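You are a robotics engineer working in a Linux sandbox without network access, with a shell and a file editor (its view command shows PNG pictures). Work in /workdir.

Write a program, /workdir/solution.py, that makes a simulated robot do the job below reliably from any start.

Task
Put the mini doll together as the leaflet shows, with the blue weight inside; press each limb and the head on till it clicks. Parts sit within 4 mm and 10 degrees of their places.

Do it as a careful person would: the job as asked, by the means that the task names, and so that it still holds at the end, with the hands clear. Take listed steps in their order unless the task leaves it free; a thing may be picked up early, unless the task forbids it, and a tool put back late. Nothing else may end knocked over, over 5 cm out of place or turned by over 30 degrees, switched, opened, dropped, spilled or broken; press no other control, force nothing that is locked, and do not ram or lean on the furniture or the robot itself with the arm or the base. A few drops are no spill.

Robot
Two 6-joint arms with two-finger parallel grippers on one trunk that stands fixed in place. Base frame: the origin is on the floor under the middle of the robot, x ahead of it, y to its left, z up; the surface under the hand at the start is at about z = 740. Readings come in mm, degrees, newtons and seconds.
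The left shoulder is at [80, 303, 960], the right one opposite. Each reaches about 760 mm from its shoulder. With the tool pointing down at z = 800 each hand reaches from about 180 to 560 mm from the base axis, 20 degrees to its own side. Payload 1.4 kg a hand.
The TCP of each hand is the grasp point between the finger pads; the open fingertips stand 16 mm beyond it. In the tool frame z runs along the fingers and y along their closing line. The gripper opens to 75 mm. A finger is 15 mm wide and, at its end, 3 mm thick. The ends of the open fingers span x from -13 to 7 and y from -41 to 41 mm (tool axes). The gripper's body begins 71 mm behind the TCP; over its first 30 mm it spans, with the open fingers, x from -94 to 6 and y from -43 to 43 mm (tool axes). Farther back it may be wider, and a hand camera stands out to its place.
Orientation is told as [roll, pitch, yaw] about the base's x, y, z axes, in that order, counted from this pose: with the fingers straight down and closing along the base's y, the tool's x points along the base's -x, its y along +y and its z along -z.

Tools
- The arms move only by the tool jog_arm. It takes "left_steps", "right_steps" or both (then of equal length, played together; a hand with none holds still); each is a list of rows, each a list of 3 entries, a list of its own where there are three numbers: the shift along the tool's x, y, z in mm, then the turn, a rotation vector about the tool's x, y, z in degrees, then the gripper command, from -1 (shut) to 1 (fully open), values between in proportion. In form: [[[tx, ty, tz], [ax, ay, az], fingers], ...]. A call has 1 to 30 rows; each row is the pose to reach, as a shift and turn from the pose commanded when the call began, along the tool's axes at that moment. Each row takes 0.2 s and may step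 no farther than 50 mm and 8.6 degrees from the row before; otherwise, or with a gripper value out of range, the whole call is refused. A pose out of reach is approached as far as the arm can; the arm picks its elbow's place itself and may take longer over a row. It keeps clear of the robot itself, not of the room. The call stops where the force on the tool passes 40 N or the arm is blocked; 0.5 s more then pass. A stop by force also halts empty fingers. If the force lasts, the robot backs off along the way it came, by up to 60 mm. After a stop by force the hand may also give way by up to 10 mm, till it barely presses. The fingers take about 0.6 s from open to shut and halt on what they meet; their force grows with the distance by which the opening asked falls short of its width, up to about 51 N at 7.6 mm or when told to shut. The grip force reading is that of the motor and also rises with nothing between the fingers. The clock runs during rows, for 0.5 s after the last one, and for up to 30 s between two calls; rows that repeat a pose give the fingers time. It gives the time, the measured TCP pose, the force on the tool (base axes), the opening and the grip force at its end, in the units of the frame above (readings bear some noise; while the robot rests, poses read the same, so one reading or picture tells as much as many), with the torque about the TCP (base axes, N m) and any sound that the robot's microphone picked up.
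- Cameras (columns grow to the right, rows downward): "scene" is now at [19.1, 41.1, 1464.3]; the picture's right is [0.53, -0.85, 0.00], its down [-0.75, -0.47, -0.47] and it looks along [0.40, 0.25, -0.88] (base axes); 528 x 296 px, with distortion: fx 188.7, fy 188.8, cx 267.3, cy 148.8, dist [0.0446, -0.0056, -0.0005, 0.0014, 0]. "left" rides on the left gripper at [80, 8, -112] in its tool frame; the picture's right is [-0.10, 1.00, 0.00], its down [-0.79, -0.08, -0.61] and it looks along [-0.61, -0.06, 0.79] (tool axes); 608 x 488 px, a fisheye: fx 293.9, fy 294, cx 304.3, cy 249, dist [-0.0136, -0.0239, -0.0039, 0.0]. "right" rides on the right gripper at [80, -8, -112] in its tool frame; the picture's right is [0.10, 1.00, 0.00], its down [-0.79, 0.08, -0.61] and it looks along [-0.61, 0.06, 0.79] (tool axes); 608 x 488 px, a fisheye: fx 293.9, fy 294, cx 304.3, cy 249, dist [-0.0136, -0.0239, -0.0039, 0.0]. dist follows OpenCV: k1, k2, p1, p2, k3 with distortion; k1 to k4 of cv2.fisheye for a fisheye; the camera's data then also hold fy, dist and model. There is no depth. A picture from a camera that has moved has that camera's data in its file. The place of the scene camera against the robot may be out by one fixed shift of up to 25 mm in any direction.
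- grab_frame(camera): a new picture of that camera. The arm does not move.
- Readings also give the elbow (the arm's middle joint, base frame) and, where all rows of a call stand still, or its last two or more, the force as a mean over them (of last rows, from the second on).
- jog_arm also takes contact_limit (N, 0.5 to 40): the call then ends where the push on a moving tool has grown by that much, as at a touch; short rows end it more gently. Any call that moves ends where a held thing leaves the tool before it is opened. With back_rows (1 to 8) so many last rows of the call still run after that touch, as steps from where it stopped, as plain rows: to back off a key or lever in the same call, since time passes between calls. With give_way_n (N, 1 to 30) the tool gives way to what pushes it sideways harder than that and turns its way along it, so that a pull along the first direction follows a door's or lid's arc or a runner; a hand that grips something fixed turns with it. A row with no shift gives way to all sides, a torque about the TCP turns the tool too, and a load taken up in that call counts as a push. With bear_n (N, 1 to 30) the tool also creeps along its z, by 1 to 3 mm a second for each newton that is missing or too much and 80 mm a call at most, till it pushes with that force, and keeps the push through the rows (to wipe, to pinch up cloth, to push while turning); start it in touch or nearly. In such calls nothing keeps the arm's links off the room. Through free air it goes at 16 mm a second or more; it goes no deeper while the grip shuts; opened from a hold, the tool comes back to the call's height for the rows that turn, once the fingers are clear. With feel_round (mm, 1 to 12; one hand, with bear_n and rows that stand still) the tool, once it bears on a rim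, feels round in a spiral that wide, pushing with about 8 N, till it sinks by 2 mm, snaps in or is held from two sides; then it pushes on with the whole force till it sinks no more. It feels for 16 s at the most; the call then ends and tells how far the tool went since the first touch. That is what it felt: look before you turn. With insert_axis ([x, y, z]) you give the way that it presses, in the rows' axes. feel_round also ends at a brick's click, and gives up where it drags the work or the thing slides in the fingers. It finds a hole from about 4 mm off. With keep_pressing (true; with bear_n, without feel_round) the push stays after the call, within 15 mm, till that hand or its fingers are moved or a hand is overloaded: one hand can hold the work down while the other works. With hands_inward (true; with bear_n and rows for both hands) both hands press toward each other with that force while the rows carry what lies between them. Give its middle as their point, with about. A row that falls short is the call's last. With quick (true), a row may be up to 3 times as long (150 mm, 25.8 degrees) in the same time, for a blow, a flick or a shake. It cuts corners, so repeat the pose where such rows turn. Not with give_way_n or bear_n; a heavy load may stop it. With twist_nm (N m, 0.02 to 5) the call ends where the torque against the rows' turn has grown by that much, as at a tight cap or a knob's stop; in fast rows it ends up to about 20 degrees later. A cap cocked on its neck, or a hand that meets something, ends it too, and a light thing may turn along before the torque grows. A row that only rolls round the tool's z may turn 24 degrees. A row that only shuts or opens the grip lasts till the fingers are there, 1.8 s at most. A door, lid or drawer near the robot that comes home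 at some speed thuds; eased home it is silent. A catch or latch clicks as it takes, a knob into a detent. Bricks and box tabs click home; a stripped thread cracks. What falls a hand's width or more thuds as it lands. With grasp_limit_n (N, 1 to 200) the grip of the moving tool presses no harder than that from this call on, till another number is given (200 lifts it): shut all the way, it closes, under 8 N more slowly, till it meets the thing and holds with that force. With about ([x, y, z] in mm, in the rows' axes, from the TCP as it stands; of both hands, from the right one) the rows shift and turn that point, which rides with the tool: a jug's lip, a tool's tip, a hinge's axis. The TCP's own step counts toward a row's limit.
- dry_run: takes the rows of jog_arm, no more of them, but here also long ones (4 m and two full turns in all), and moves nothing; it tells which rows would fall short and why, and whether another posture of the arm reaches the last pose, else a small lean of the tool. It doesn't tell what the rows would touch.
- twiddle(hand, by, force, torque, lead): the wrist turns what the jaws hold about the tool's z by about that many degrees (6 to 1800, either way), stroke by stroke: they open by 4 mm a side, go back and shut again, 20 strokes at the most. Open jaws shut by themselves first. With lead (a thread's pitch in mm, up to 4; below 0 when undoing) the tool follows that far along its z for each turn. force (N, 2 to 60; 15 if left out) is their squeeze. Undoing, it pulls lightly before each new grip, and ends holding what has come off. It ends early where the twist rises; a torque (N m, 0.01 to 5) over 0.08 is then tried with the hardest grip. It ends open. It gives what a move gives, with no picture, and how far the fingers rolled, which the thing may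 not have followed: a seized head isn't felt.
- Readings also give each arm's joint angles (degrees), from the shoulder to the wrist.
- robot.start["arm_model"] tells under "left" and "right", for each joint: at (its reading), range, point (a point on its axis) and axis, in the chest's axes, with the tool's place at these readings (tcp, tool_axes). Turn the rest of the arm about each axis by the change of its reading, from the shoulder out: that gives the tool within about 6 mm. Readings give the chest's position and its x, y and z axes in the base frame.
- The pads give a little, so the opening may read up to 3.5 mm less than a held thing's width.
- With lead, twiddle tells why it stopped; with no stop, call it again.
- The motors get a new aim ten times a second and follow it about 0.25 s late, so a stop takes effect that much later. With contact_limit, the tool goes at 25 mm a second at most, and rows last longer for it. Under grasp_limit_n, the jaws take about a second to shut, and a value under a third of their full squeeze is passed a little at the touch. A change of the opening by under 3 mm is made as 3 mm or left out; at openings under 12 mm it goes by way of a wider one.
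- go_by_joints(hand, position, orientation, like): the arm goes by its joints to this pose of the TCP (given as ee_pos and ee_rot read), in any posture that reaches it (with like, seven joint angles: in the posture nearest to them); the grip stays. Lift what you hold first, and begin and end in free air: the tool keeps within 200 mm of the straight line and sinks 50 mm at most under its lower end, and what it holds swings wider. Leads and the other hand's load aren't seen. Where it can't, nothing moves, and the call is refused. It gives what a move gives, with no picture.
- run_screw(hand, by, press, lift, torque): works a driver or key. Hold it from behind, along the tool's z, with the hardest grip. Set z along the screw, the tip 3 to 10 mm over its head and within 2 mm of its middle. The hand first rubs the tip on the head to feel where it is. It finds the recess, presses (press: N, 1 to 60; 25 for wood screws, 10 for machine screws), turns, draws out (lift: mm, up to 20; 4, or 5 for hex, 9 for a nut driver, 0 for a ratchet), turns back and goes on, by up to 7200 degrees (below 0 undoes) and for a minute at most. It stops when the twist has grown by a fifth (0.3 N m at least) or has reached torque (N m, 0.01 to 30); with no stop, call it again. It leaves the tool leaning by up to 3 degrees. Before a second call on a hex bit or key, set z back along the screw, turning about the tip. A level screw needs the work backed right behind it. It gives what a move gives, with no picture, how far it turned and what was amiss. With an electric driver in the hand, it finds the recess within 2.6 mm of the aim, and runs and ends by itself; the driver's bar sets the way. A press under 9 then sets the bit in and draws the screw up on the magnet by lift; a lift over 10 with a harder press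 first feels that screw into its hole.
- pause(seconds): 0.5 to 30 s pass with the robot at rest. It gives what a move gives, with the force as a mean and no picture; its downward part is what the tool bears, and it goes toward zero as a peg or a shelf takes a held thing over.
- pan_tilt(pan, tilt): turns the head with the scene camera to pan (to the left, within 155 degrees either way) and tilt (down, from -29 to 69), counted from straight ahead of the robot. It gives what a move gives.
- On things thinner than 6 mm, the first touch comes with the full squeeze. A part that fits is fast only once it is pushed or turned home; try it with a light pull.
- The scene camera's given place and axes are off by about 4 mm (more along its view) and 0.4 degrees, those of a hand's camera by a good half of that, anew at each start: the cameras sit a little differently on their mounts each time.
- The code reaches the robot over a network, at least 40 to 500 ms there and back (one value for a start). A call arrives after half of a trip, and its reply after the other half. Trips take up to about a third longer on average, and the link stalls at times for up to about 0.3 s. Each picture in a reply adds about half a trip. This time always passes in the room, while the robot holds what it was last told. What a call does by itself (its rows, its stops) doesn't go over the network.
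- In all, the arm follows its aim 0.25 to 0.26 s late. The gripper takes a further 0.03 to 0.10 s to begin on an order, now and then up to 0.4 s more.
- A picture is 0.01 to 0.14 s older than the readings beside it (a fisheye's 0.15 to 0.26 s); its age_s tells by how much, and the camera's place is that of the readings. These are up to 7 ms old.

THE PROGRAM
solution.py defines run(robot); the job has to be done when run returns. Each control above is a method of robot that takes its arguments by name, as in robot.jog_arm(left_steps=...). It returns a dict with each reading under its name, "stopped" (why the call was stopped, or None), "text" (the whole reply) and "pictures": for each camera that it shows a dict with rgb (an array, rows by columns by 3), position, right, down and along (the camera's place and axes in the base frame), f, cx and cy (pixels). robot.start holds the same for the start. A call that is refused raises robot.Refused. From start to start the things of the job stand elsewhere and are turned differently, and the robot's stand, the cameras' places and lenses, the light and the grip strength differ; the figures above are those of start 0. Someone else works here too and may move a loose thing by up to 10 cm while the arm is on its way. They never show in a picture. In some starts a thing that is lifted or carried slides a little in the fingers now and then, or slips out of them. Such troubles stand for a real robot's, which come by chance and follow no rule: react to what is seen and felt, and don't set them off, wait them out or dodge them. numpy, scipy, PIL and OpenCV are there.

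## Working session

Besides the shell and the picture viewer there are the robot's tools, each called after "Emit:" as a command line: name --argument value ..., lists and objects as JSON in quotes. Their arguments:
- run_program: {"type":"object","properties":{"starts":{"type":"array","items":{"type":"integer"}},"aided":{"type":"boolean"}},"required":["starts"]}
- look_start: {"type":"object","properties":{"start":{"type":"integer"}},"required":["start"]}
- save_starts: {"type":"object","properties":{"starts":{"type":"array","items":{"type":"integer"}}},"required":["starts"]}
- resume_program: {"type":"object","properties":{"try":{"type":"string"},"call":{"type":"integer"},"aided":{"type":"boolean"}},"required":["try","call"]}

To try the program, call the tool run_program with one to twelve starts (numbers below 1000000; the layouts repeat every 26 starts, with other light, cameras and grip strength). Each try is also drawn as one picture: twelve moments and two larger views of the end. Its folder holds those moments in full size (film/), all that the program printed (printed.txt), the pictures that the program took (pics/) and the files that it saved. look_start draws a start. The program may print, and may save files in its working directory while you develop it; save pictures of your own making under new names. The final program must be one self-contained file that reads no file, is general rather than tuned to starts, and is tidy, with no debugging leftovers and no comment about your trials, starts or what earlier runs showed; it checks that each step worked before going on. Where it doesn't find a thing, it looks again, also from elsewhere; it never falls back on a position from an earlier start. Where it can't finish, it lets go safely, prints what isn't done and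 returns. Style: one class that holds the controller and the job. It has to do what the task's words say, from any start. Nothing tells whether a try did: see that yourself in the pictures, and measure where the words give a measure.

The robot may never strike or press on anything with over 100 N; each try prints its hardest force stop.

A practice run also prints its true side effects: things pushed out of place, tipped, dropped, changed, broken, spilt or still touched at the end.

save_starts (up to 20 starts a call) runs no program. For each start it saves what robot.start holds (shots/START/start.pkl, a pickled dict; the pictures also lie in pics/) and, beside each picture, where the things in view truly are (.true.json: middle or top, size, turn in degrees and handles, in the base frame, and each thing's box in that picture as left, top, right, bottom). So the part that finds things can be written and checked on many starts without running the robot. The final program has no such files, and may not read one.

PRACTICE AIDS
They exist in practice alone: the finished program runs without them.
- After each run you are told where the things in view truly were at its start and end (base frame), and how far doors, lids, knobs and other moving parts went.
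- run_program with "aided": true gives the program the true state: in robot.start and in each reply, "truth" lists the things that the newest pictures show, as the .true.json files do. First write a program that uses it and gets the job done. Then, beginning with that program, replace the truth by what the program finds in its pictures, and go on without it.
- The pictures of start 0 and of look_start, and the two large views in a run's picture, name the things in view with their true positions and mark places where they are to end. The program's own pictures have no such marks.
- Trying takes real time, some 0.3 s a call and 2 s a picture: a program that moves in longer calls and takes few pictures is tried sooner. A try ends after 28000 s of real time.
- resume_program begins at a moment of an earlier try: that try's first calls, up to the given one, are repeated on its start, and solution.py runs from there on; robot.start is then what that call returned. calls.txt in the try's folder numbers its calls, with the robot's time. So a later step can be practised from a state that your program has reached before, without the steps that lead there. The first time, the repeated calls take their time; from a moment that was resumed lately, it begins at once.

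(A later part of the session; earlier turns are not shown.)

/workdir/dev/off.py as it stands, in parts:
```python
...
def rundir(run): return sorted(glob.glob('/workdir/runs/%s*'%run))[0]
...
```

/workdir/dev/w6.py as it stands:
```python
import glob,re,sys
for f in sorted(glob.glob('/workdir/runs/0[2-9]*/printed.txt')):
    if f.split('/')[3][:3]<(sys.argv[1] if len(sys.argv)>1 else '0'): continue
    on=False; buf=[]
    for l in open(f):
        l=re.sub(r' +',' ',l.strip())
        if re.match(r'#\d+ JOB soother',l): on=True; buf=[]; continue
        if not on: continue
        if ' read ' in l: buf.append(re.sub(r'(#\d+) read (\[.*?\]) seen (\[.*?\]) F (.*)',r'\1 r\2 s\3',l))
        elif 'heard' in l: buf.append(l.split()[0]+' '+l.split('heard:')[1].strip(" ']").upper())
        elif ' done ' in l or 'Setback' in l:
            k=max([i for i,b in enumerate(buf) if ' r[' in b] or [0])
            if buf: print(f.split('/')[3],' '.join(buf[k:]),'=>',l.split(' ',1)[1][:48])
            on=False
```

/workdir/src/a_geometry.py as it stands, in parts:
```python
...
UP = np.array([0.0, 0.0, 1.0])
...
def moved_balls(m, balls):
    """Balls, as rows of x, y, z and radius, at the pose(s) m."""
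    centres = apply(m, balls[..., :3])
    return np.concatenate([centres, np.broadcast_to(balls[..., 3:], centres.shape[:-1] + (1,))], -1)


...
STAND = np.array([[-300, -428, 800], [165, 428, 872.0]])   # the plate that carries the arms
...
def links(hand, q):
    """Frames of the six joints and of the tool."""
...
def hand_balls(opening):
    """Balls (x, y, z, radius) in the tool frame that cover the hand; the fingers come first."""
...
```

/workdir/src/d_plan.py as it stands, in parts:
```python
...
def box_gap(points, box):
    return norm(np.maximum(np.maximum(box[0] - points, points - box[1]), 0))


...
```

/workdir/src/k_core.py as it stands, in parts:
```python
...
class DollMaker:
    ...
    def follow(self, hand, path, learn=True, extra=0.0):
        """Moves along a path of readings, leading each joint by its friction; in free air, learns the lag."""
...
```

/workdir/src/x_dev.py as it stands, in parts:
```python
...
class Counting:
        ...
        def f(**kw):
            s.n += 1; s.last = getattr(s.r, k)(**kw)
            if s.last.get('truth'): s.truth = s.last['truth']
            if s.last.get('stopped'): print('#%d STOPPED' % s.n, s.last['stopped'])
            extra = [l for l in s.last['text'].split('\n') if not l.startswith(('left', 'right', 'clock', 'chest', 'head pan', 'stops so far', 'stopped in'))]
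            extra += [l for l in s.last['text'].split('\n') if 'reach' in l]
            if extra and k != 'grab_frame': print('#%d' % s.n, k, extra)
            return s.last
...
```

```bash
cd /workdir/dev; export OMP_NUM_THREADS=1 OPENBLAS_NUM_THREADS=1; cat > v1.py <<'E'
from off import *
rows=np.loadtxt(rundir('049_start127')+'/dbg/follow.txt')
for r in rows:
    if int(r[0]) in (272,283,294,304,311,320,329,334,342,351,361,370,381,390,400) or (r[0] in (269,270)):
        q0,c0,goal,cmd,q=r[4:].reshape(5,6)
        print(int(r[0]),'q',q,'goal',goal)
        L=links('left',q); print('   ',[f[:3,3].round() for f in L[1:]])
        b=moved_balls(L[-1],hand_balls(50)); 
        g=box_gap(np.maximum(b[:,:3], STAND[0] * UP - 1000 * (1 - UP)), STAND)-b[:,3]; k=g.argmin(); print('   plate',g.min().round(),b[k], 'mount', (np.hypot(b[:,0]-60,b[:,1]-300)-b[:,3]).min().round())
E
python3 v1.py
```

```text
270 q [ 13.66 -17.53 158.76  18.38 137.29  59.78] goal [ 13.39 -17.49 158.85  18.71 137.92  59.79]
    [array([ 79., 295., 960.]), array([   2.,  314., 1212.]), array([ 197.,  267., 1058.]), array([222., 261., 989.]), array([222., 261., 989.]), array([272., 348., 849.])]
   plate 7.0 [193.54 228.98 859.1   22.  ] mount 129.0
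272 q [ 13.11 -16.57 158.75  19.   137.29  60.15] goal [ 13.2   -3.58 163.89   1.21 137.4   60.12]
    [array([ 79., 295., 960.]), array([   6.,  313., 1213.]), array([ 199.,  268., 1056.]), array([222., 262., 986.]), array([222., 262., 986.]), array([268., 350., 846.])]
   plate 4.0 [191.2  230.68 856.98  22.  ] mount 126.0
283 q [  7.65  -2.54 162.93  -0.47 131.93  54.84] goal [  7.62   4.89 164.56 -10.02 131.95  54.65]
    [array([ 80., 297., 960.]), array([  68.,  299., 1224.]), array([ 206.,  280., 1013.]), array([231., 277., 944.]), array([231., 277., 944.]), array([269., 357., 796.])]
   plate 6.0 [193.35 238.08 818.16  22.  ] mount 125.0
294 q [ 10.98 -15.43 159.93  14.57 136.38  56.9 ] goal [ 11.12  -3.73 163.97  -0.96 136.49  56.94]
    [array([ 80., 296., 960.]), array([  11.,  310., 1214.]), array([ 198.,  273., 1050.]), array([224., 268., 981.]), array([224., 268., 981.]), array([270., 356., 840.])]
   plate 6.0 [192.79 236.56 851.63  22.  ] mount 125.0
304 q [  9.61 -17.48 157.67  20.59 132.66  56.76] goal [  9.73  -5.19 162.67   3.39 132.59  57.11]
    [array([ 80., 297., 960.]), array([   2.,  310., 1212.]), array([ 202.,  276., 1062.]), array([226., 272., 992.]), array([226., 272., 992.]), array([265., 352., 845.])]
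   plate 2.0 [188.88 233.54 866.34  22.  ] mount 123.0
311 q [  9.86 -17.16 157.77  20.13 132.68  57.39] goal [  9.8   -5.2  162.73   3.35 132.58  57.19]
    [array([ 80., 297., 960.]), array([   3.,  310., 1212.]), array([ 202.,  275., 1061.]), array([226., 271., 991.]), array([226., 271., 991.]), array([266., 351., 844.])]
   plate 3.0 [190.22 232.15 865.19  22.  ] mount 125.0
320 q [  7.51 -16.11 157.5   18.26 131.78  54.7 ] goal [  7.49  -5.1  162.62   1.61 131.77  54.4 ]
    [array([ 80., 297., 960.]), array([   7.,  307., 1214.]), array([ 205.,  281., 1060.]), array([231., 277., 990.]), array([231., 277., 990.]), array([269., 357., 843.])]
   plate 7.0 [193.56 238.24 864.81  22.  ] mount 125.0
329 q [ 10.01 -17.05 157.6   20.08 132.65  57.15] goal [  9.87  -5.28 162.67   3.44 132.53  57.14]
    [array([ 80., 297., 960.]), array([   3.,  310., 1212.]), array([ 202.,  275., 1061.]), array([227., 271., 992.]), array([227., 271., 992.]), array([267., 350., 845.])]
   plate 4.0 [190.56 231.87 865.58  22.  ] mount 125.0
334 q [ 11.27 -18.26 157.57  20.4  136.09  57.24] goal [ 11.1  -17.37 158.63  17.91 136.47  56.99]
    [array([ 80., 296., 960.]), array([  -2.,  312., 1211.]), array([ 200.,  272., 1064.]), array([225., 267., 995.]), array([225., 267., 995.]), array([270., 354., 853.])]
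   plate 5.0 [192.33 235.05 865.93  22.  ] mount 125.0
342 q [ 10.91 -16.24 159.18  16.23 136.35  56.66] goal [ 10.98  -3.77 164.01  -0.99 136.41  56.91]
    [array([ 80., 296., 960.]), array([   7.,  310., 1213.]), array([ 199.,  273., 1054.]), array([225., 268., 985.]), array([225., 268., 985.]), array([270., 356., 844.])]
   plate 6.0 [192.85 236.87 855.92  22.  ] mount 125.0
351 q [  7.68 -16.32 157.57  18.3  131.89  54.35] goal [  7.53  -5.15 162.63   1.61 131.82  54.47]
    [array([ 80., 297., 960.]), array([   6.,  307., 1213.]), array([ 205.,  280., 1060.]), array([230., 277., 991.]), array([230., 277., 991.]), array([269., 357., 843.])]
   plate 6.0 [192.6  238.48 865.01  22.  ] mount 124.0
361 q [  7.72 -16.2  158.06  17.53 131.77  54.47] goal [  7.6   -5.11 162.59   1.64 131.79  54.51]
    [array([ 80., 297., 960.]), array([   7.,  307., 1214.]), array([ 204.,  281., 1058.]), array([229., 277., 989.]), array([229., 277., 989.]), array([269., 357., 841.])]
   plate 5.0 [192.15 238.12 863.08  22.  ] mount 124.0
370 q [ 10.95 -16.56 159.26  16.42 136.19  56.77] goal [ 11.1   -3.81 164.08  -1.08 136.45  56.9 ]
    [array([ 80., 296., 960.]), array([   6.,  310., 1213.]), array([ 198.,  273., 1055.]), array([224., 268., 985.]), array([224., 268., 985.]), array([270., 356., 844.])]
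   plate 5.0 [192.37 236.45 856.41  22.  ] mount 125.0
381 q [ 10.08 -17.41 157.56  20.44 132.71  57.54] goal [  9.77  -5.25 162.7    3.43 132.59  57.22]
    [array([ 80., 296., 960.]), array([   2.,  310., 1212.]), array([ 202.,  275., 1062.]), array([226., 270., 992.]), array([226., 270., 992.]), array([267., 350., 846.])]
   plate 4.0 [190.8  231.42 866.39  22.  ] mount 126.0
390 q [ 11.07 -17.57 158.78  17.73 136.29  57.12] goal [ 11.06  -3.78 164.09  -1.15 136.45  56.86]
    [array([ 80., 296., 960.]), array([   1.,  311., 1212.]), array([ 198.,  273., 1058.]), array([224., 268., 989.]), array([224., 268., 989.]), array([270., 355., 849.])]
   plate 6.0 [193.18 235.87 860.1   22.  ] mount 126.0
400 q [ 10.11 -17.56 157.91  20.11 132.99  57.63] goal [  9.79  -5.33 162.69   3.52 132.59  57.25]
    [array([ 80., 296., 960.]), array([   1.,  310., 1212.]), array([ 201.,  275., 1061.]), array([225., 271., 992.]), array([225., 271., 992.]), array([267., 351., 845.])]
   plate 3.0 [190.38 231.88 865.26  22.  ] mount 125.0
```

View /workdir/runs/049_start127/film.png

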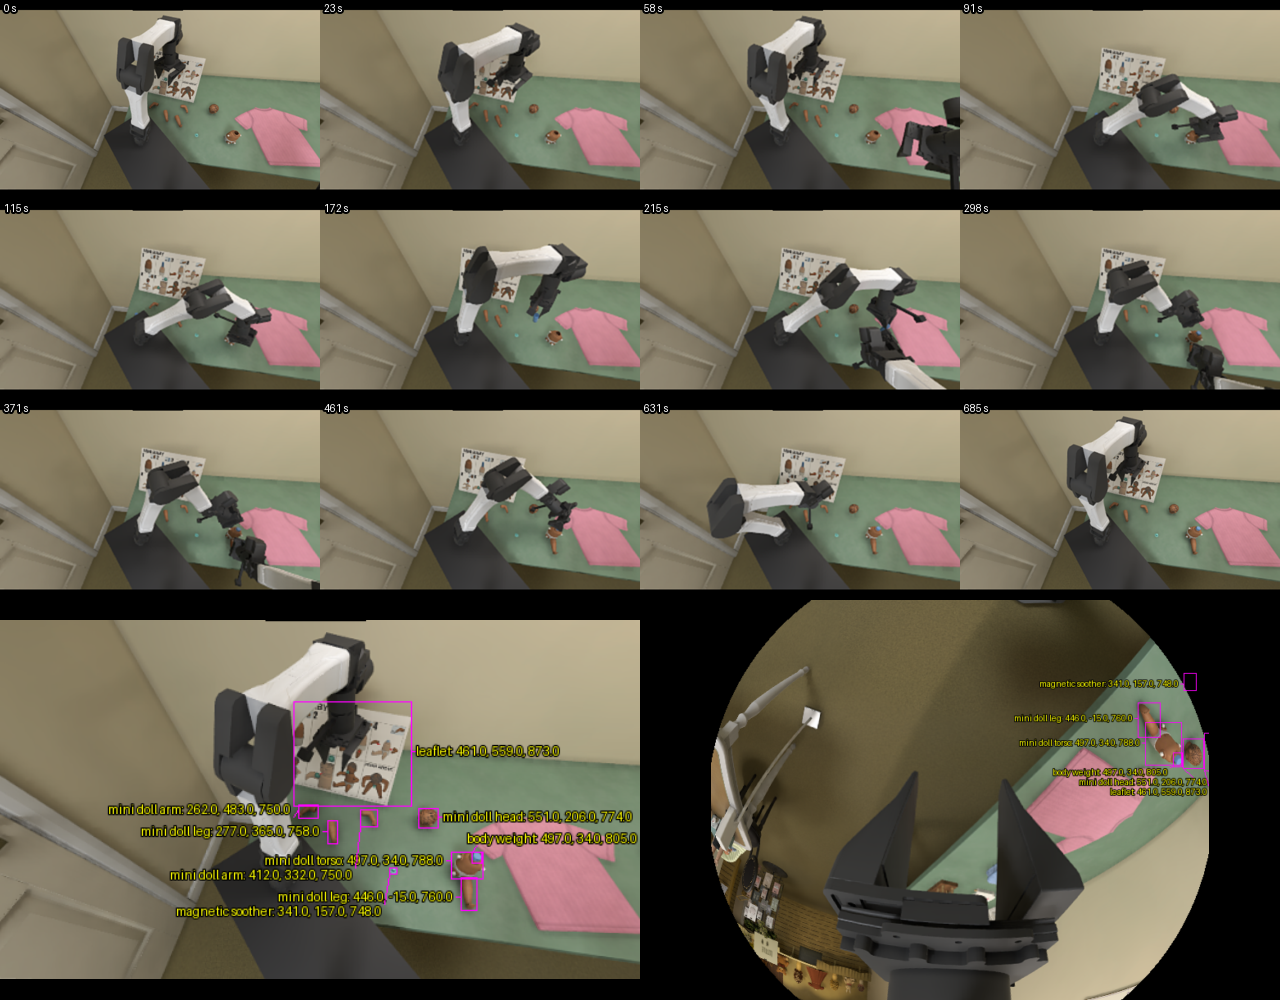

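```bash
cd /workdir/dev; export OMP_NUM_THREADS=1 OPENBLAS_NUM_THREADS=1; cat ../src/b_models.py; python3 w6.py 2>&1 | tail -40 | cut -c1-200; cat ed.py; cat fake.py
```

```text
# ------------------------------------------------------- shapes of the parts
# The torso, head, weight and soother stand on their origin, with x to the doll's
# front. A limb has its origin in the mouth of its socket, x away from the torso.

SKIN, WHITE, HAIR, BLUE, TEAL, HOLE, DULL = range(1, 8)
VOXEL = 0.7


def smooth(rows, n):
    k = np.arange(len(rows))
    return PchipInterpolator(k, np.asarray(rows, float))(np.linspace(0, k[-1], n * k[-1] + 1))


def loft(centres, u, v, n):
    """Closed grid of points through rings with these centres and half axes."""
    a = np.arange(n)[:, None] * 2 * np.pi / n
    grid = centres[:, None] + (1 + (np.pi / n) ** 2 / 3) * (np.cos(a) * u[:, None] + np.sin(a) * v[:, None])
    ends = [centres[i] + (grid[i] - centres[i]) * 0.01 for i in (0, -1)]
    return np.concatenate([ends[0][None], grid, ends[1][None]])


def lathe(rows, n):
    """Rings about z from rows of z, half x[, half y[, centre x]]."""
    rows = np.asarray(rows, float).T
    zero = 0 * rows[0]
    return loft(np.c_[rows[3] if len(rows) > 3 else zero, zero, rows[0]],
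                np.c_[rows[1], zero, zero], np.c_[zero, rows[min(2, len(rows) - 1)], zero], n)


def egg(centre, radii, n=20):
    a = np.linspace(0.12, np.pi - 0.12, n // 2 + 1)
    return lathe(np.c_[-np.cos(a), np.sin(a)], n) * radii + centre


def stud(seat, radius):
    """A flat boss with its white peg."""
    rows = [(-10, radius), (-5, radius), (-2.5, radius), (-0.6, radius), (0, radius - 0.6),
            (0, 4.62), (2.4, 4.6), (4.8, 4.6), (7.1, 3.3)]
    return apply(seat @ turn(1, 90), lathe(rows, 28)), [SKIN] * 6 + [WHITE] * 4


HIP = {s: shift(24.55, 15.8 * s, 14.8) @ turn(2, 22.25 * s) for s in (1, -1)}
SHOULDER = {s: shift(2.94, 28.15 * s, 67.9) @ turn(2, 76.64 * s) for s in (1, -1)}


def torso_shape():
    nappy = smooth([(2, 22.83, 25.82), (9.9, 24.13, 27.95), (17.9, 24.79, 28.53),
                    (26.8, 25.75, 29.13), (35.68, 24.98, 28.96)], 3)
    chest = smooth([(35.98, 24.73, 28.31), (44.7, 24.11, 28.04), (55.6, 23.45, 27.19),
                    (66.5, 22.52, 26.55), (74.5, 21.98, 24.87), (80.4, 21.29, 22.99),
                    (85.4, 18.1, 18.48), (88.4, 16.29, 16.03)], 3)
    neck = [(91.4, 13.73, 13.73), (94.3, 13.73, 13.73), (95.3, 12.22, 12.22), (95.3, 11.13, 11.13)]
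    body = lathe(np.vstack([nappy, chest, neck]), 72)
    colours = [SKIN] + [WHITE] * len(nappy) + [SKIN] * (len(chest) + 3) + [HOLE]
    return ([(body, colours)] + [stud(seat, 12.24) for seat in HIP.values()]
            + [stud(seat, 10.26) for seat in SHOULDER.values()])


def leg_shape():
    rows = smooth([(0, 13.50, 13.62, 0), (6.90, 13.74, 13.82, 0), (14.71, 13.92, 13.83, -0.11),
                   (23.56, 13.63, 13.64, -0.14), (32.41, 12.20, 12.36, -0.80), (41.27, 11.16, 11.18, -2.11),
                   (49.19, 10.59, 10.64, -3), (57, 9.27, 9.35, -3.87), (64.91, 8.02, 8.02, -4.92),
                   (72.84, 7.09, 7.32, -5.84)], 4)
    shank = apply(turn(1, 90) @ turn(2, 180), lathe(np.vstack([(0, 4.80, 4.80, 0), rows]), 40))
    return [(shank, [HOLE] + [SKIN] * (len(rows) + 1)),
            (egg((74.51, 0, 3.28), (6.06, 8.77, 16.96), 56), SKIN),
            (egg((75.12, 0, 15.89), (2.97, 8.42, 3.89), 28), SKIN)]


def arm_shape(side):
    rows = smooth([(0, 0, 0, 10.65, 10.68, 0), (7.25, 0, 0, 10.73, 10.82, 0),
                   (14.49, -0.09, 0.04, 10.97, 10.87, 2), (21.74, 0.67, 0.07, 10.52, 10.46, 12),
                   (29.2, 3.01, 0.11, 10.12, 9.94, 40), (29.61, 6.16, 0.24, 9.83, 9.68, 68),
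                   (32.79, 18.63, 0.59, 8.42, 8.25, 78), (35.37, 27.95, 0.86, 7.46, 7.16, 80),
                   (36.46, 36.23, 1.29, 6.94, 6.67, 80), (36.36, 41.49, 1.44, 7.05, 8.04, 80)], 4)
    rows = np.vstack([(0, 0, 0, 4.8, 4.8, 0), rows])
    bend, zero = rows[:, 5] * RAD, 0 * rows[:, 0]
    limb = loft(rows[:, :3], np.c_[-np.sin(bend), np.cos(bend), zero] * rows[:, 3:4],
                np.c_[zero, zero, rows[:, 4]], 36)
    pieces = [(limb, [HOLE] + [SKIN] * len(rows)),
              (egg((36.41, 41.98, 1.39), (7.03, 8.98, 7.89)), SKIN),
              (egg((36.15, 48.15, 1.68), (5.22, 2.28, 9.05)), SKIN),
              (egg((31.09, 44.75, 2.11), (3.77, 2.57, 5.21)), SKIN)]
    return [(grid * [1, -side, 1], colour) for grid, colour in pieces]


def head_shape():
    ball = egg((0, 0, 0), (1, 1, 1), 72)
    x, y, z = np.moveaxis(ball, 2, 0)
    bulge = -0.16 * x * z - 0.55 * z * (1 - z * z) - 0.08 * x * y * y + 0.6 * z * y * y
    skull = ball * ((29.93, 27.18, 30.61) + bulge[..., None]) + (1.12, 0, 36.43)
    pieces = [(lathe(np.c_[[0, 4, 8, 12, 17], np.linspace(17.72, 18.6, 5)], 48), SKIN), (skull, HAIR),
              (egg((9.14, 0, 22.37), (20.44, 22.37, 20.6), 48), SKIN),
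              (egg((17.79, 0, 10.72), (6.76, 8.56, 8.96), 24), SKIN),
              (egg((28.52, 0, 27.36), (5.27, 4.53, 3.39), 16), SKIN),
              (egg((32.08, 0, 17.85), (2.96, 4.81, 2.63), 16), SKIN)]
    for s in (1, -1):
        pieces += [(egg((16.36, 10.66 * s, 21.24), (11.3, 10.26, 11.69), 24), SKIN),
                   (egg((0, 27 * s, 29.83), (4.78, 3.17, 7.06), 24), SKIN)]
    return pieces


def weight_shape():
    return [(lathe([(0, 9.4)] + [(z, 10.35) for z in np.linspace(1, 79.9, 21)] + [(80.9, 9.4)], 36), BLUE)]


def soother_shape():
    rows = [(0, 9.9), (0.6, 10.5), (2.3, 10.5), (2.9, 9.9), (3.1, 5.8), (8, 5.8), (13.6, 5.7), (15, 4.3)]
    return [(lathe(rows, 48), [DULL] * 2 + [TEAL] * 7)]


def mesh_edges(grid, colours):
    """Per edge: middle, the normals and colours of its two faces, length, way across it."""
    beside = np.roll(grid, -1, 1)
    normal = unit(np.cross(beside[1:] - grid[:-1], grid[1:] - beside[:-1]))
    centre = (grid[1:] + grid[:-1] + beside[1:] + beside[:-1]) / 4
    normal *= np.sign(((centre - centre.mean((0, 1))) * normal).sum())
    along = [(grid[1:] + grid[:-1]) / 2, np.roll(normal, 1, 1), normal, colours, colours,
             norm(grid[1:] - grid[:-1]), centre - np.roll(centre, 1, 1)]
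    around = [(grid + beside)[1:-1] / 2, normal[:-1], normal[1:], colours[:-1], colours[1:],
              norm(beside - grid)[1:-1], centre[1:] - centre[:-1]]
    return [np.concatenate([x.reshape(-1, *x.shape[2:]) for x in pair]) for pair in zip(along, around)]


def fill_voxels(model, grid, colours):
    points, labels = [], []
    closed = np.concatenate([grid, grid[:, :1]], 1)
    for a, b, colour in zip(closed, closed[1:], colours[:, 0]):
        band = np.linspace(a, b, int(norm(b - a).max() / VOXEL * 2) + 2)
        steps = int(norm(np.diff(band, axis=1)).max() / VOXEL * 2) + 2
        points.append(np.linspace(band[:, :-1], band[:, 1:], steps).reshape(-1, 3))
        labels.append(np.full(len(points[-1]), colour))
    index = ((np.concatenate(points) - model.corner) / VOXEL).astype(int)
    low, high = index.min(0) - 1, index.max(0) + 2
    piece = np.zeros(high - low, np.uint8)
    piece[tuple((index - low).T)] = np.concatenate(labels)
    piece[ndimage.binary_fill_holes(piece > 0) & (piece == 0)] = np.bincount(colours.ravel()).argmax()
    room = model.voxels[tuple(map(slice, low, high))]
    room[room == 0] = piece[room == 0]


def build_model(pieces, balls):
    """Edges for the outline, voxels for what a part hides, balls for keeping clear of it."""
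    pieces = [(grid, np.broadcast_to(np.reshape(colour, (-1, 1)), (len(grid) - 1, grid.shape[1])))
              for grid, colour in pieces]
    columns = [np.concatenate(c) for c in zip(*[mesh_edges(*piece) for piece in pieces])]
    model = Record(**dict(zip(("point", "normal1", "normal2", "colour1", "colour2", "length", "across"), columns)))
    low, high = model.point.min(0), model.point.max(0)
    model.middle, model.corner = (low + high) / 2, low - 3
    model.radius = norm(model.point - model.middle).max() + 1
    model.voxels = np.zeros(np.ceil((high - low + 6) / VOXEL).astype(int), np.uint8)
    for piece in pieces:
        fill_voxels(model, *piece)
    model.balls = np.array(balls, float)
    solid = model.voxels > 0
    shell = np.random.default_rng(0).permutation(np.argwhere(solid & ~ndimage.binary_erosion(solid)))[:3500]
    model.cloud, model.cloud_colour = model.corner + VOXEL * (shell + 0.5), model.voxels[tuple(shell.T)]
    model.cloud_normal = -unit(np.stack(np.gradient(ndimage.gaussian_filter(solid * 1.0, 1.5)), -1)[tuple(shell.T)])
    model.hull = model.point[ConvexHull(model.point).vertices]
    model.colour = {BLUE: BLUE, TEAL: TEAL}.get(model.colour1[-1], SKIN)
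    return model


def build_models():
    pegs = [(*apply(seat, (2, 0, 0)), 6) for seat in (*HIP.values(), *SHOULDER.values())]
    models = {
        "torso": build_model(torso_shape(), [(0, y, z, r) for y in (-4, 4) for z, r in
                                             ((14, 25), (30, 26), (50, 24), (68, 22))] + [(0, 0, 85, 16)] + pegs),
        "leg": build_model(leg_shape(), [(6, 0, 0, 14), (21, 0, 0, 14), (36, 0, -1, 12), (49, 0, -3, 11),
                                         (61, 0, -4, 9), (73, 0, -4, 9), (74, 0, 11, 9)]),
        "head": build_model(head_shape(), [(1, 0, 36, 31), (0, 0, 8, 19), (16, 0, 20, 19)]),
        "weight": build_model(weight_shape(), [(0, 0, z, 11.5) for z in np.linspace(7, 74, 6)]),
        "soother": build_model(soother_shape(), [(0, 0, 2, 10), (0, 0, 10, 5.5)])}
    head = models["head"]
    head.cloud_colour[head.cloud @ [-0.62, 0, 0.78] < 24] = SKIN
    for name, s in SIDE.items():
        models[name + " arm"] = build_model(arm_shape(s), [
            (5, 0, 0, 11), (16, 0, 0, 11), (28, -3 * s, 0, 10.5), (32, -16 * s, 0, 9),
            (35, -29 * s, 1, 8), (36, -42 * s, 1, 9)])
    for kind, model in models.items():
        model.up, model.long = REST[kind][2, :3], 0 if kind in LIMBS else 2
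    return models


ROUND, LIMBS = ("weight", "soother"), ("leg", "left arm", "right arm")
REST = {"torso": np.eye(4), "head": np.eye(4), "weight": np.eye(4), "soother": np.eye(4), "leg": shift(0, 0, 13.6),
        **{name + " arm": shift(0, 0, 12.4) @ turn(1, 3.5) @ turn(0, 3.4 * s) for name, s in SIDE.items()}}
SPINS = turn(2, np.arange(0, 360, 15))
FALLEN = {"torso": turn(1, 94) @ SPINS, "head": turn(1, 97) @ SPINS, "weight": turn(1, [90]), "soother": turn(1, [113]),
          "leg": np.vstack([turn(1, 4) @ turn(0, [-90, -45, 45, 90]), turn(1, [-90])]),
          "left arm": turn(0, [180]), "right arm": turn(0, [180])}


def ways_to_lie(kind, model, any_way):
    """Poses on a floor at z = 0, turned all round: as the part usually lies, and as it may after a fall."""
    usual = turn(2, np.arange(0, 360, 360 if kind in ROUND else 10)) @ REST[kind]
    fallen = raised(FALLEN[kind], -apply(FALLEN[kind], model.hull)[..., 2].min(1))
    fallen = (turn(2, np.arange(0, 360, 12))[:, None] @ fallen).reshape(-1, 4, 4)
    return np.vstack([usual, fallen]) if any_way else usual


def way_of(model, pose):
    """How a part lies on the table, as a pose over the origin of a floor at z = 0."""
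    return shift(*-apply(pose, model.middle)[:2], -TABLE) @ pose


def lies_as_usual(kind, pose):
    return pose[2, :3] @ REST[kind][2, :3] > np.cos(22 * RAD)
035_start10 #503 r[-0.66 1.03 -4.24] s[ 2.09 -2.47 0.58 0.56 2.45 0.31] => done soother [0. 0. 0. 0. 0. 0.]
036_start0 #510 r[ -6.49 -10.86 23.38] s[ -7.12 -10.98 23.93 0.53 2.44 0.15] => lost sight of the soother or of the doll
036_start0 #621 r[-1.22 -2.74 6.43] s[-2.74 -4.4 2.51 0.84 0.11 0.3 ] => the soother won't enter
036_start0 #683 r[ 1.56 -1.54 4.21] s[ 0.95 -0.46 2.98 -2.57 -2.77 -1.11] #684 SNAP => done soother [ 0.78 -0.36 0.58 -0.38 -0.06 0.01]
036_start1 #595 r[0.04 0.26 2.66] s[ 0.1 0.4 2.53 0.71 1.8 -3.02] #596 SNAP => done soother [ 0.03 0.66 0.44 0.98 0.2 -0. ]
036_start24 #575 r[2.58 0.43 6.4 ] s[ 2.87 -2.94 2.11 1.5 3.69 10.49] => the soother won't enter
036_start24 #767 r[0.91 4.22 5.74] s[-0.27 0.28 0.55 4.62 -1.22 0.19] => done soother [-0.31 0.64 0.3 1.31 0.48 -0. ]
036_start4 #564 r[ 0.29 -0.56 4.94] s[-0.13 -0.85 6.77 -7.45 -7.71 0.24] => lost sight of the soother or of the doll
036_start4 #670 r[-1.37 1.5 -5.94] s[ 2.6 2.33 0.93 -1.71 3.75 3.27] => the soother won't enter
036_start4 #700 r[ 0.59 -0.44 3.17] s[ 0.21 -0.37 2.82 -0.42 0.48 0.28] #701 SNAP => done soother [ 0.66 0.08 0.4 0.28 -0.97 -0. ]
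036_start8 #467 r[ 5.38 -10.96 23.26] s[ 5.47 -10.81 23.54 0.48 -2.26 0.16] => lost sight of the soother or of the doll
036_start8 #509 r[ 1.45 -1.77 3.17] s[ 1.31 -1.62 3.05 0.27 0.41 -1.02] => lost sight of the soother or of the doll
036_start8 #527 r[ 2.47 -5.99 26.82] s[ 1.93 -7.47 21.3 0.1 -5.14 6.77] => lost sight of the soother or of the doll
040_start1 #529 r[ 1.75 -1.23 -3.01] s[ 0.65 1. 0.64 -2.43 -2.05 0.09] => the soother won't enter
040_start1 #606 r[ 0.45 -1.47 -2.92] s[ 0.25 1.56 1.14 -1.94 -1.2 0.56] => the soother won't enter
040_start1 #662 r[-1.62 0.11 4.57] s[ 0.06 0.63 -0.16 -2.07 -1.55 -0.06] => done soother [-0.03 0.94 -0.08 0.89 0.11 -0.05]
040_start16 #568 r[-1.52 0.33 5.29] s[ 0.25 -0.35 4.42 -0.22 -0.12 0.38] => done soother [-0.19 0.91 -0.04 1.09 0.02 -0.02]
040_start4 #484 r[12.44 -1.84 25.33] s[ 13.64 7.72 23.65 -10.28 -2.24 0.07] #485 THUD, THUD => the soother slipped out
040_start8 #570 r[1.74 0.82 3.2 ] s[ 1.04 1.37 3.84 0.09 0.11 -0.29] #571 SNAP => done soother [ 0.44 0.76 0.07 0.91 -0.44 0.01]
045_start0 #610 r[ 0.66 0.61 -0.28] s[ 0.75 0.49 0.05 -0.02 -0.59 0.65] => done soother [ 0.25 -0.57 1.14 -0.38 0.01 0.02]
045_start24 #569 r[ 0.52 0.77 -1.31] s[ 0.64 0.12 -0.64 0.25 -1.07 0.17] => done soother [ 0.32 -0.15 0.97 -0.52 -0.89 0.01]
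045_start4 #672 r[1.21 1.09 0.15] s[ 0.92 0.41 0.98 -0.02 -0.41 0.28] => done soother [-0.13 -0.17 0.64 -0.44 0.36 -0.01]
045_start5 #782 r[0.48 0.9 0.06] s[ 0.35 0.51 0.86 0.19 0.81 -0.34] => done soother [ 0.37 0.33 1.05 0.38 -0.31 0.04]
047_start8 #738 r[-0.19 0.46 -0.46] s[-0.27 0.69 -0.03 -0.02 -0.2 0.05] => done soother [-0.18 0.37 1.26 1.04 0.31 0.03]
048_start7 #892 r[0.83 0.73 2.82] s[0.72 0.66 2.92 0.61 0.54 0.02] #893 SNAP => done soother [ 0.13 0.02 0.16 -0.28 -0.42 0.02]
049_start111 #986 r[-1.42 0.22 0.68] s[-0.16 -0.57 0.61 0.78 0.56 -0.15] => done soother [ 0.45 0.08 0.88 -0.02 -0.6 -0.04]
049_start113 #723 r[ 1.03 -0.09 -0.86] s[ 1.03 -0.2 -0.4 0.4 -0.44 0.35] => done soother [ 0.76 -0.55 0.74 -0.85 -0.9 0. ]
049_start114 #619 r[ 0.48 0.01 -1.09] s[ 0.6 0.44 -0.42 0.3 -0.36 -0.1 ] => done soother [-0.42 -0.22 0.95 -0.03 0.41 0.02]
049_start118 #724 r[ 0.45 -0.47 -0.71] s[ 0.64 0.14 0.85 -0.87 -0.22 -0.06] #725 THUD => the soother is not at its place
049_start123 #705 r[ 0.05 -0.4 -0.87] s[ 0.28 0.17 0.85 -0.47 0.54 0.35] #706 THUD, THUD => the soother is not at its place
def sub(f,a,b,c=1):
    f='/workdir/src/'+f; s=open(f).read(); assert s.count(a)>=1,(f,a); assert c==0 or s.count(a)==c,(f,a,s.count(a)); open(f,'w').write(s.replace(a,b))
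def cut(f,a,b,new):
    """replace from the start of a up to (not including) b"""
    f='/workdir/src/'+f; s=open(f).read(); i=s.index(a); j=s.index(b,i+1) if b else len(s); open(f,'w').write(s[:i]+new+s[j:])
from off import *
import time,traceback
class Fake(DollMaker):
    def setup(s,n,seed=0):
        s.room,poses=pickle.load(open('/workdir/tmp/room%d.pkl'%n,'rb')); s.log=[]; s.n=n; s.film=[]; s.random=np.random.default_rng(seed); s.calls=0; s.looks=0
        T=truth(n); d=np.median([min((p[:3,3]-P[:3,3] for k,P in T),key=norm) for p in poses if p is not None],0)*(1,1,0)
        for p,P in zip(s.parts,poses):
            if P is None: P=shift(d)@max((Q for k,Q in T if k==p.kind),key=lambda Q:min(norm(Q[:3,3]+d-x[:3,3]) for x in poses if x is not None))
            P=shift(P[0,3],P[1,3],TABLE)@turn(2,azimuth(P[:3,0]))@REST[p.kind]; s.assume(p,None,P,1,1)
        for h in s.hands: h.q=s.joints_for(h,s.home(h)); h.command=forward(h.name,h.q); h.parked=True; h.adrift=False; h.band*=0; h.view=Record(focal=np.array([294., 294]), centre=np.array([304., 246]), lens=[0, -.0039, -.0239, -.0136, 1], green=np.zeros((488, 608)))
    def survey(s): pass
    def refresh_map(s): pass
    def put_on_table(s,part):
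        P=s.where(part)
        if (P@inverse(REST[part.kind]))[2,2]>.9: part.pose=shift(P[0,3],P[1,3],TABLE)@turn(2,azimuth(P[:3,0]))@REST[part.kind]
    def look(s,hand,*w,**k):
        s.looks+=1
        for p in s.parts: p.fit=Record(good=True)
        return True
    def follow(s,hand,path,learn=True,extra=0):
        s.calls+=1; m=joint_margin(path).min()
        if m<0: s.log.append('LIMIT%.0f'%m)
        hand.q=path[-1].copy(); hand.command=forward(hand.name,hand.q); hand.opening=hand.asked or hand.opening; return True
    def play(s,plans,**o): s.clicked=True; return True
    def watch(s,plan,t=0):
        s.looks+=2
        if plan.part is s.soother and s.offset(plan)[0]<1: s.clicked=True
    def strain(s,*a): return np.zeros(6)
    def set_grip(s,hand,o,*a,**k): hand.opening=o or max(hand.asked-26,8); hand.asked=o; return True
    def shot(s): s.film.append(([(p.kind,moved_balls(s.where(p),p.model.balls)) for p in s.known()],[s.body(h,s.where(h),h.opening) for h in s.hands],s.log[-1]))
    def pick(s,hand,part,grasp):
        s.log.append('%s:%s(%d)'%(hand.name[0].upper(),part.kind.replace('left ','l').replace('right ','r'),round(float(tilt_of(s.where(part)@grasp))))); super().pick(hand,part,grasp); s.shot()
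    def put_down(s,hand,part,st):
        s.log[-1]+='>%d,%d,%d'%(st[0,3],st[1,3],azimuth(st[:3,0])); super().put_down(hand,part,st); s.shot()
    def engage(s,plan):
        super().engage(plan); s.log[-1]+='*%d%s'%(tilt_of(s.where(plan.hand)),'' if len(plan.watchers)>1 else ' NOOBS'); s.shot()
        g=ball_gaps(*[s.body(h,s.where(h),h.opening) for h in s.hands]).min()
        if g<10: s.log.append('ARMS%.0f'%g)
    def route(s,hand,goal):
        path=super().route(hand,goal); c=s.clearance(hand,path).min()
        if c<3:
            cs=s.clearance(hand,path); k=cs.argmin(); b=s.body(hand,forward(hand.name,path[k]),hand.opening if s.held(hand) else hand.asked); room,parts=s.gaps(b,s.family(s.held(hand)) if s.held(hand) else ()); o=s.other(hand)
            s.log.append('CLOSE%.0f[%s %d/%d room%.0f %s%.0f arms%.0f]'%(c,hand.name[0],k,len(path),room,s.parts[parts.argmin()].kind,parts.min(),ball_gaps(b,s.body(o,s.where(o),o.opening)).min()))
        return path
def draw(s):
    ims=[]
    for parts,hands,name in s.film:
        r=s.room; im=cv2.resize(np.dstack([(r.tall<0)*155,(r.edge>0)*60+r.flat*30,r.flat*(r.edge<=0)*100]).astype(np.uint8)[10:95,45:145],None,fx=4,fy=4,interpolation=0)
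        def circ(b,c,t): 
            for x,y,z,q in b: cv2.circle(im,(int((y+455)*.4),int((x+5)*.4)),int(q*.4),c,t)
        for k,b in parts: circ(b,{'weight':(255,100,0),'soother':(255,255,0),'torso':(255,255,255),'head':(50,80,160)}.get(k,(120,160,255)),-1)
        for b in hands: circ(b[::2],(160,160,160),1)
        ims.append(im[::-1,::-1].copy())
    sheet(ims,[f[2] for f in s.film],n=5)
def job(n,seed=0,show=False):
    s=maker(survey_replies(0)[0],Fake); s.setup(n,seed); t=time.time()
    try:
        for i in range(24):
            if not s.jobs: break
            plan=s.prepare()
            if plan: s.assemble(plan)
    except Setback as e:
        s.log.append('SETBACK %s'%e)
        if show: traceback.print_exc()
    print('%2d %3.0fs moves %d left %d |'%(n,time.time()-t,sum('>' in l for l in s.log),len(s.jobs)),' '.join(s.log),flush=True)
    if show: draw(s); print(s.calls,s.looks)
    return s
def j2(n): job(n%26,n//26)
if __name__=='__main__':
    if len(sys.argv)==2: job(int(sys.argv[1])%26,int(sys.argv[1])//26,True)
    else:
        from multiprocessing import Pool
        Pool(2).map(j2,[int(a) for a in sys.argv[1:]] or range(26),1)
```

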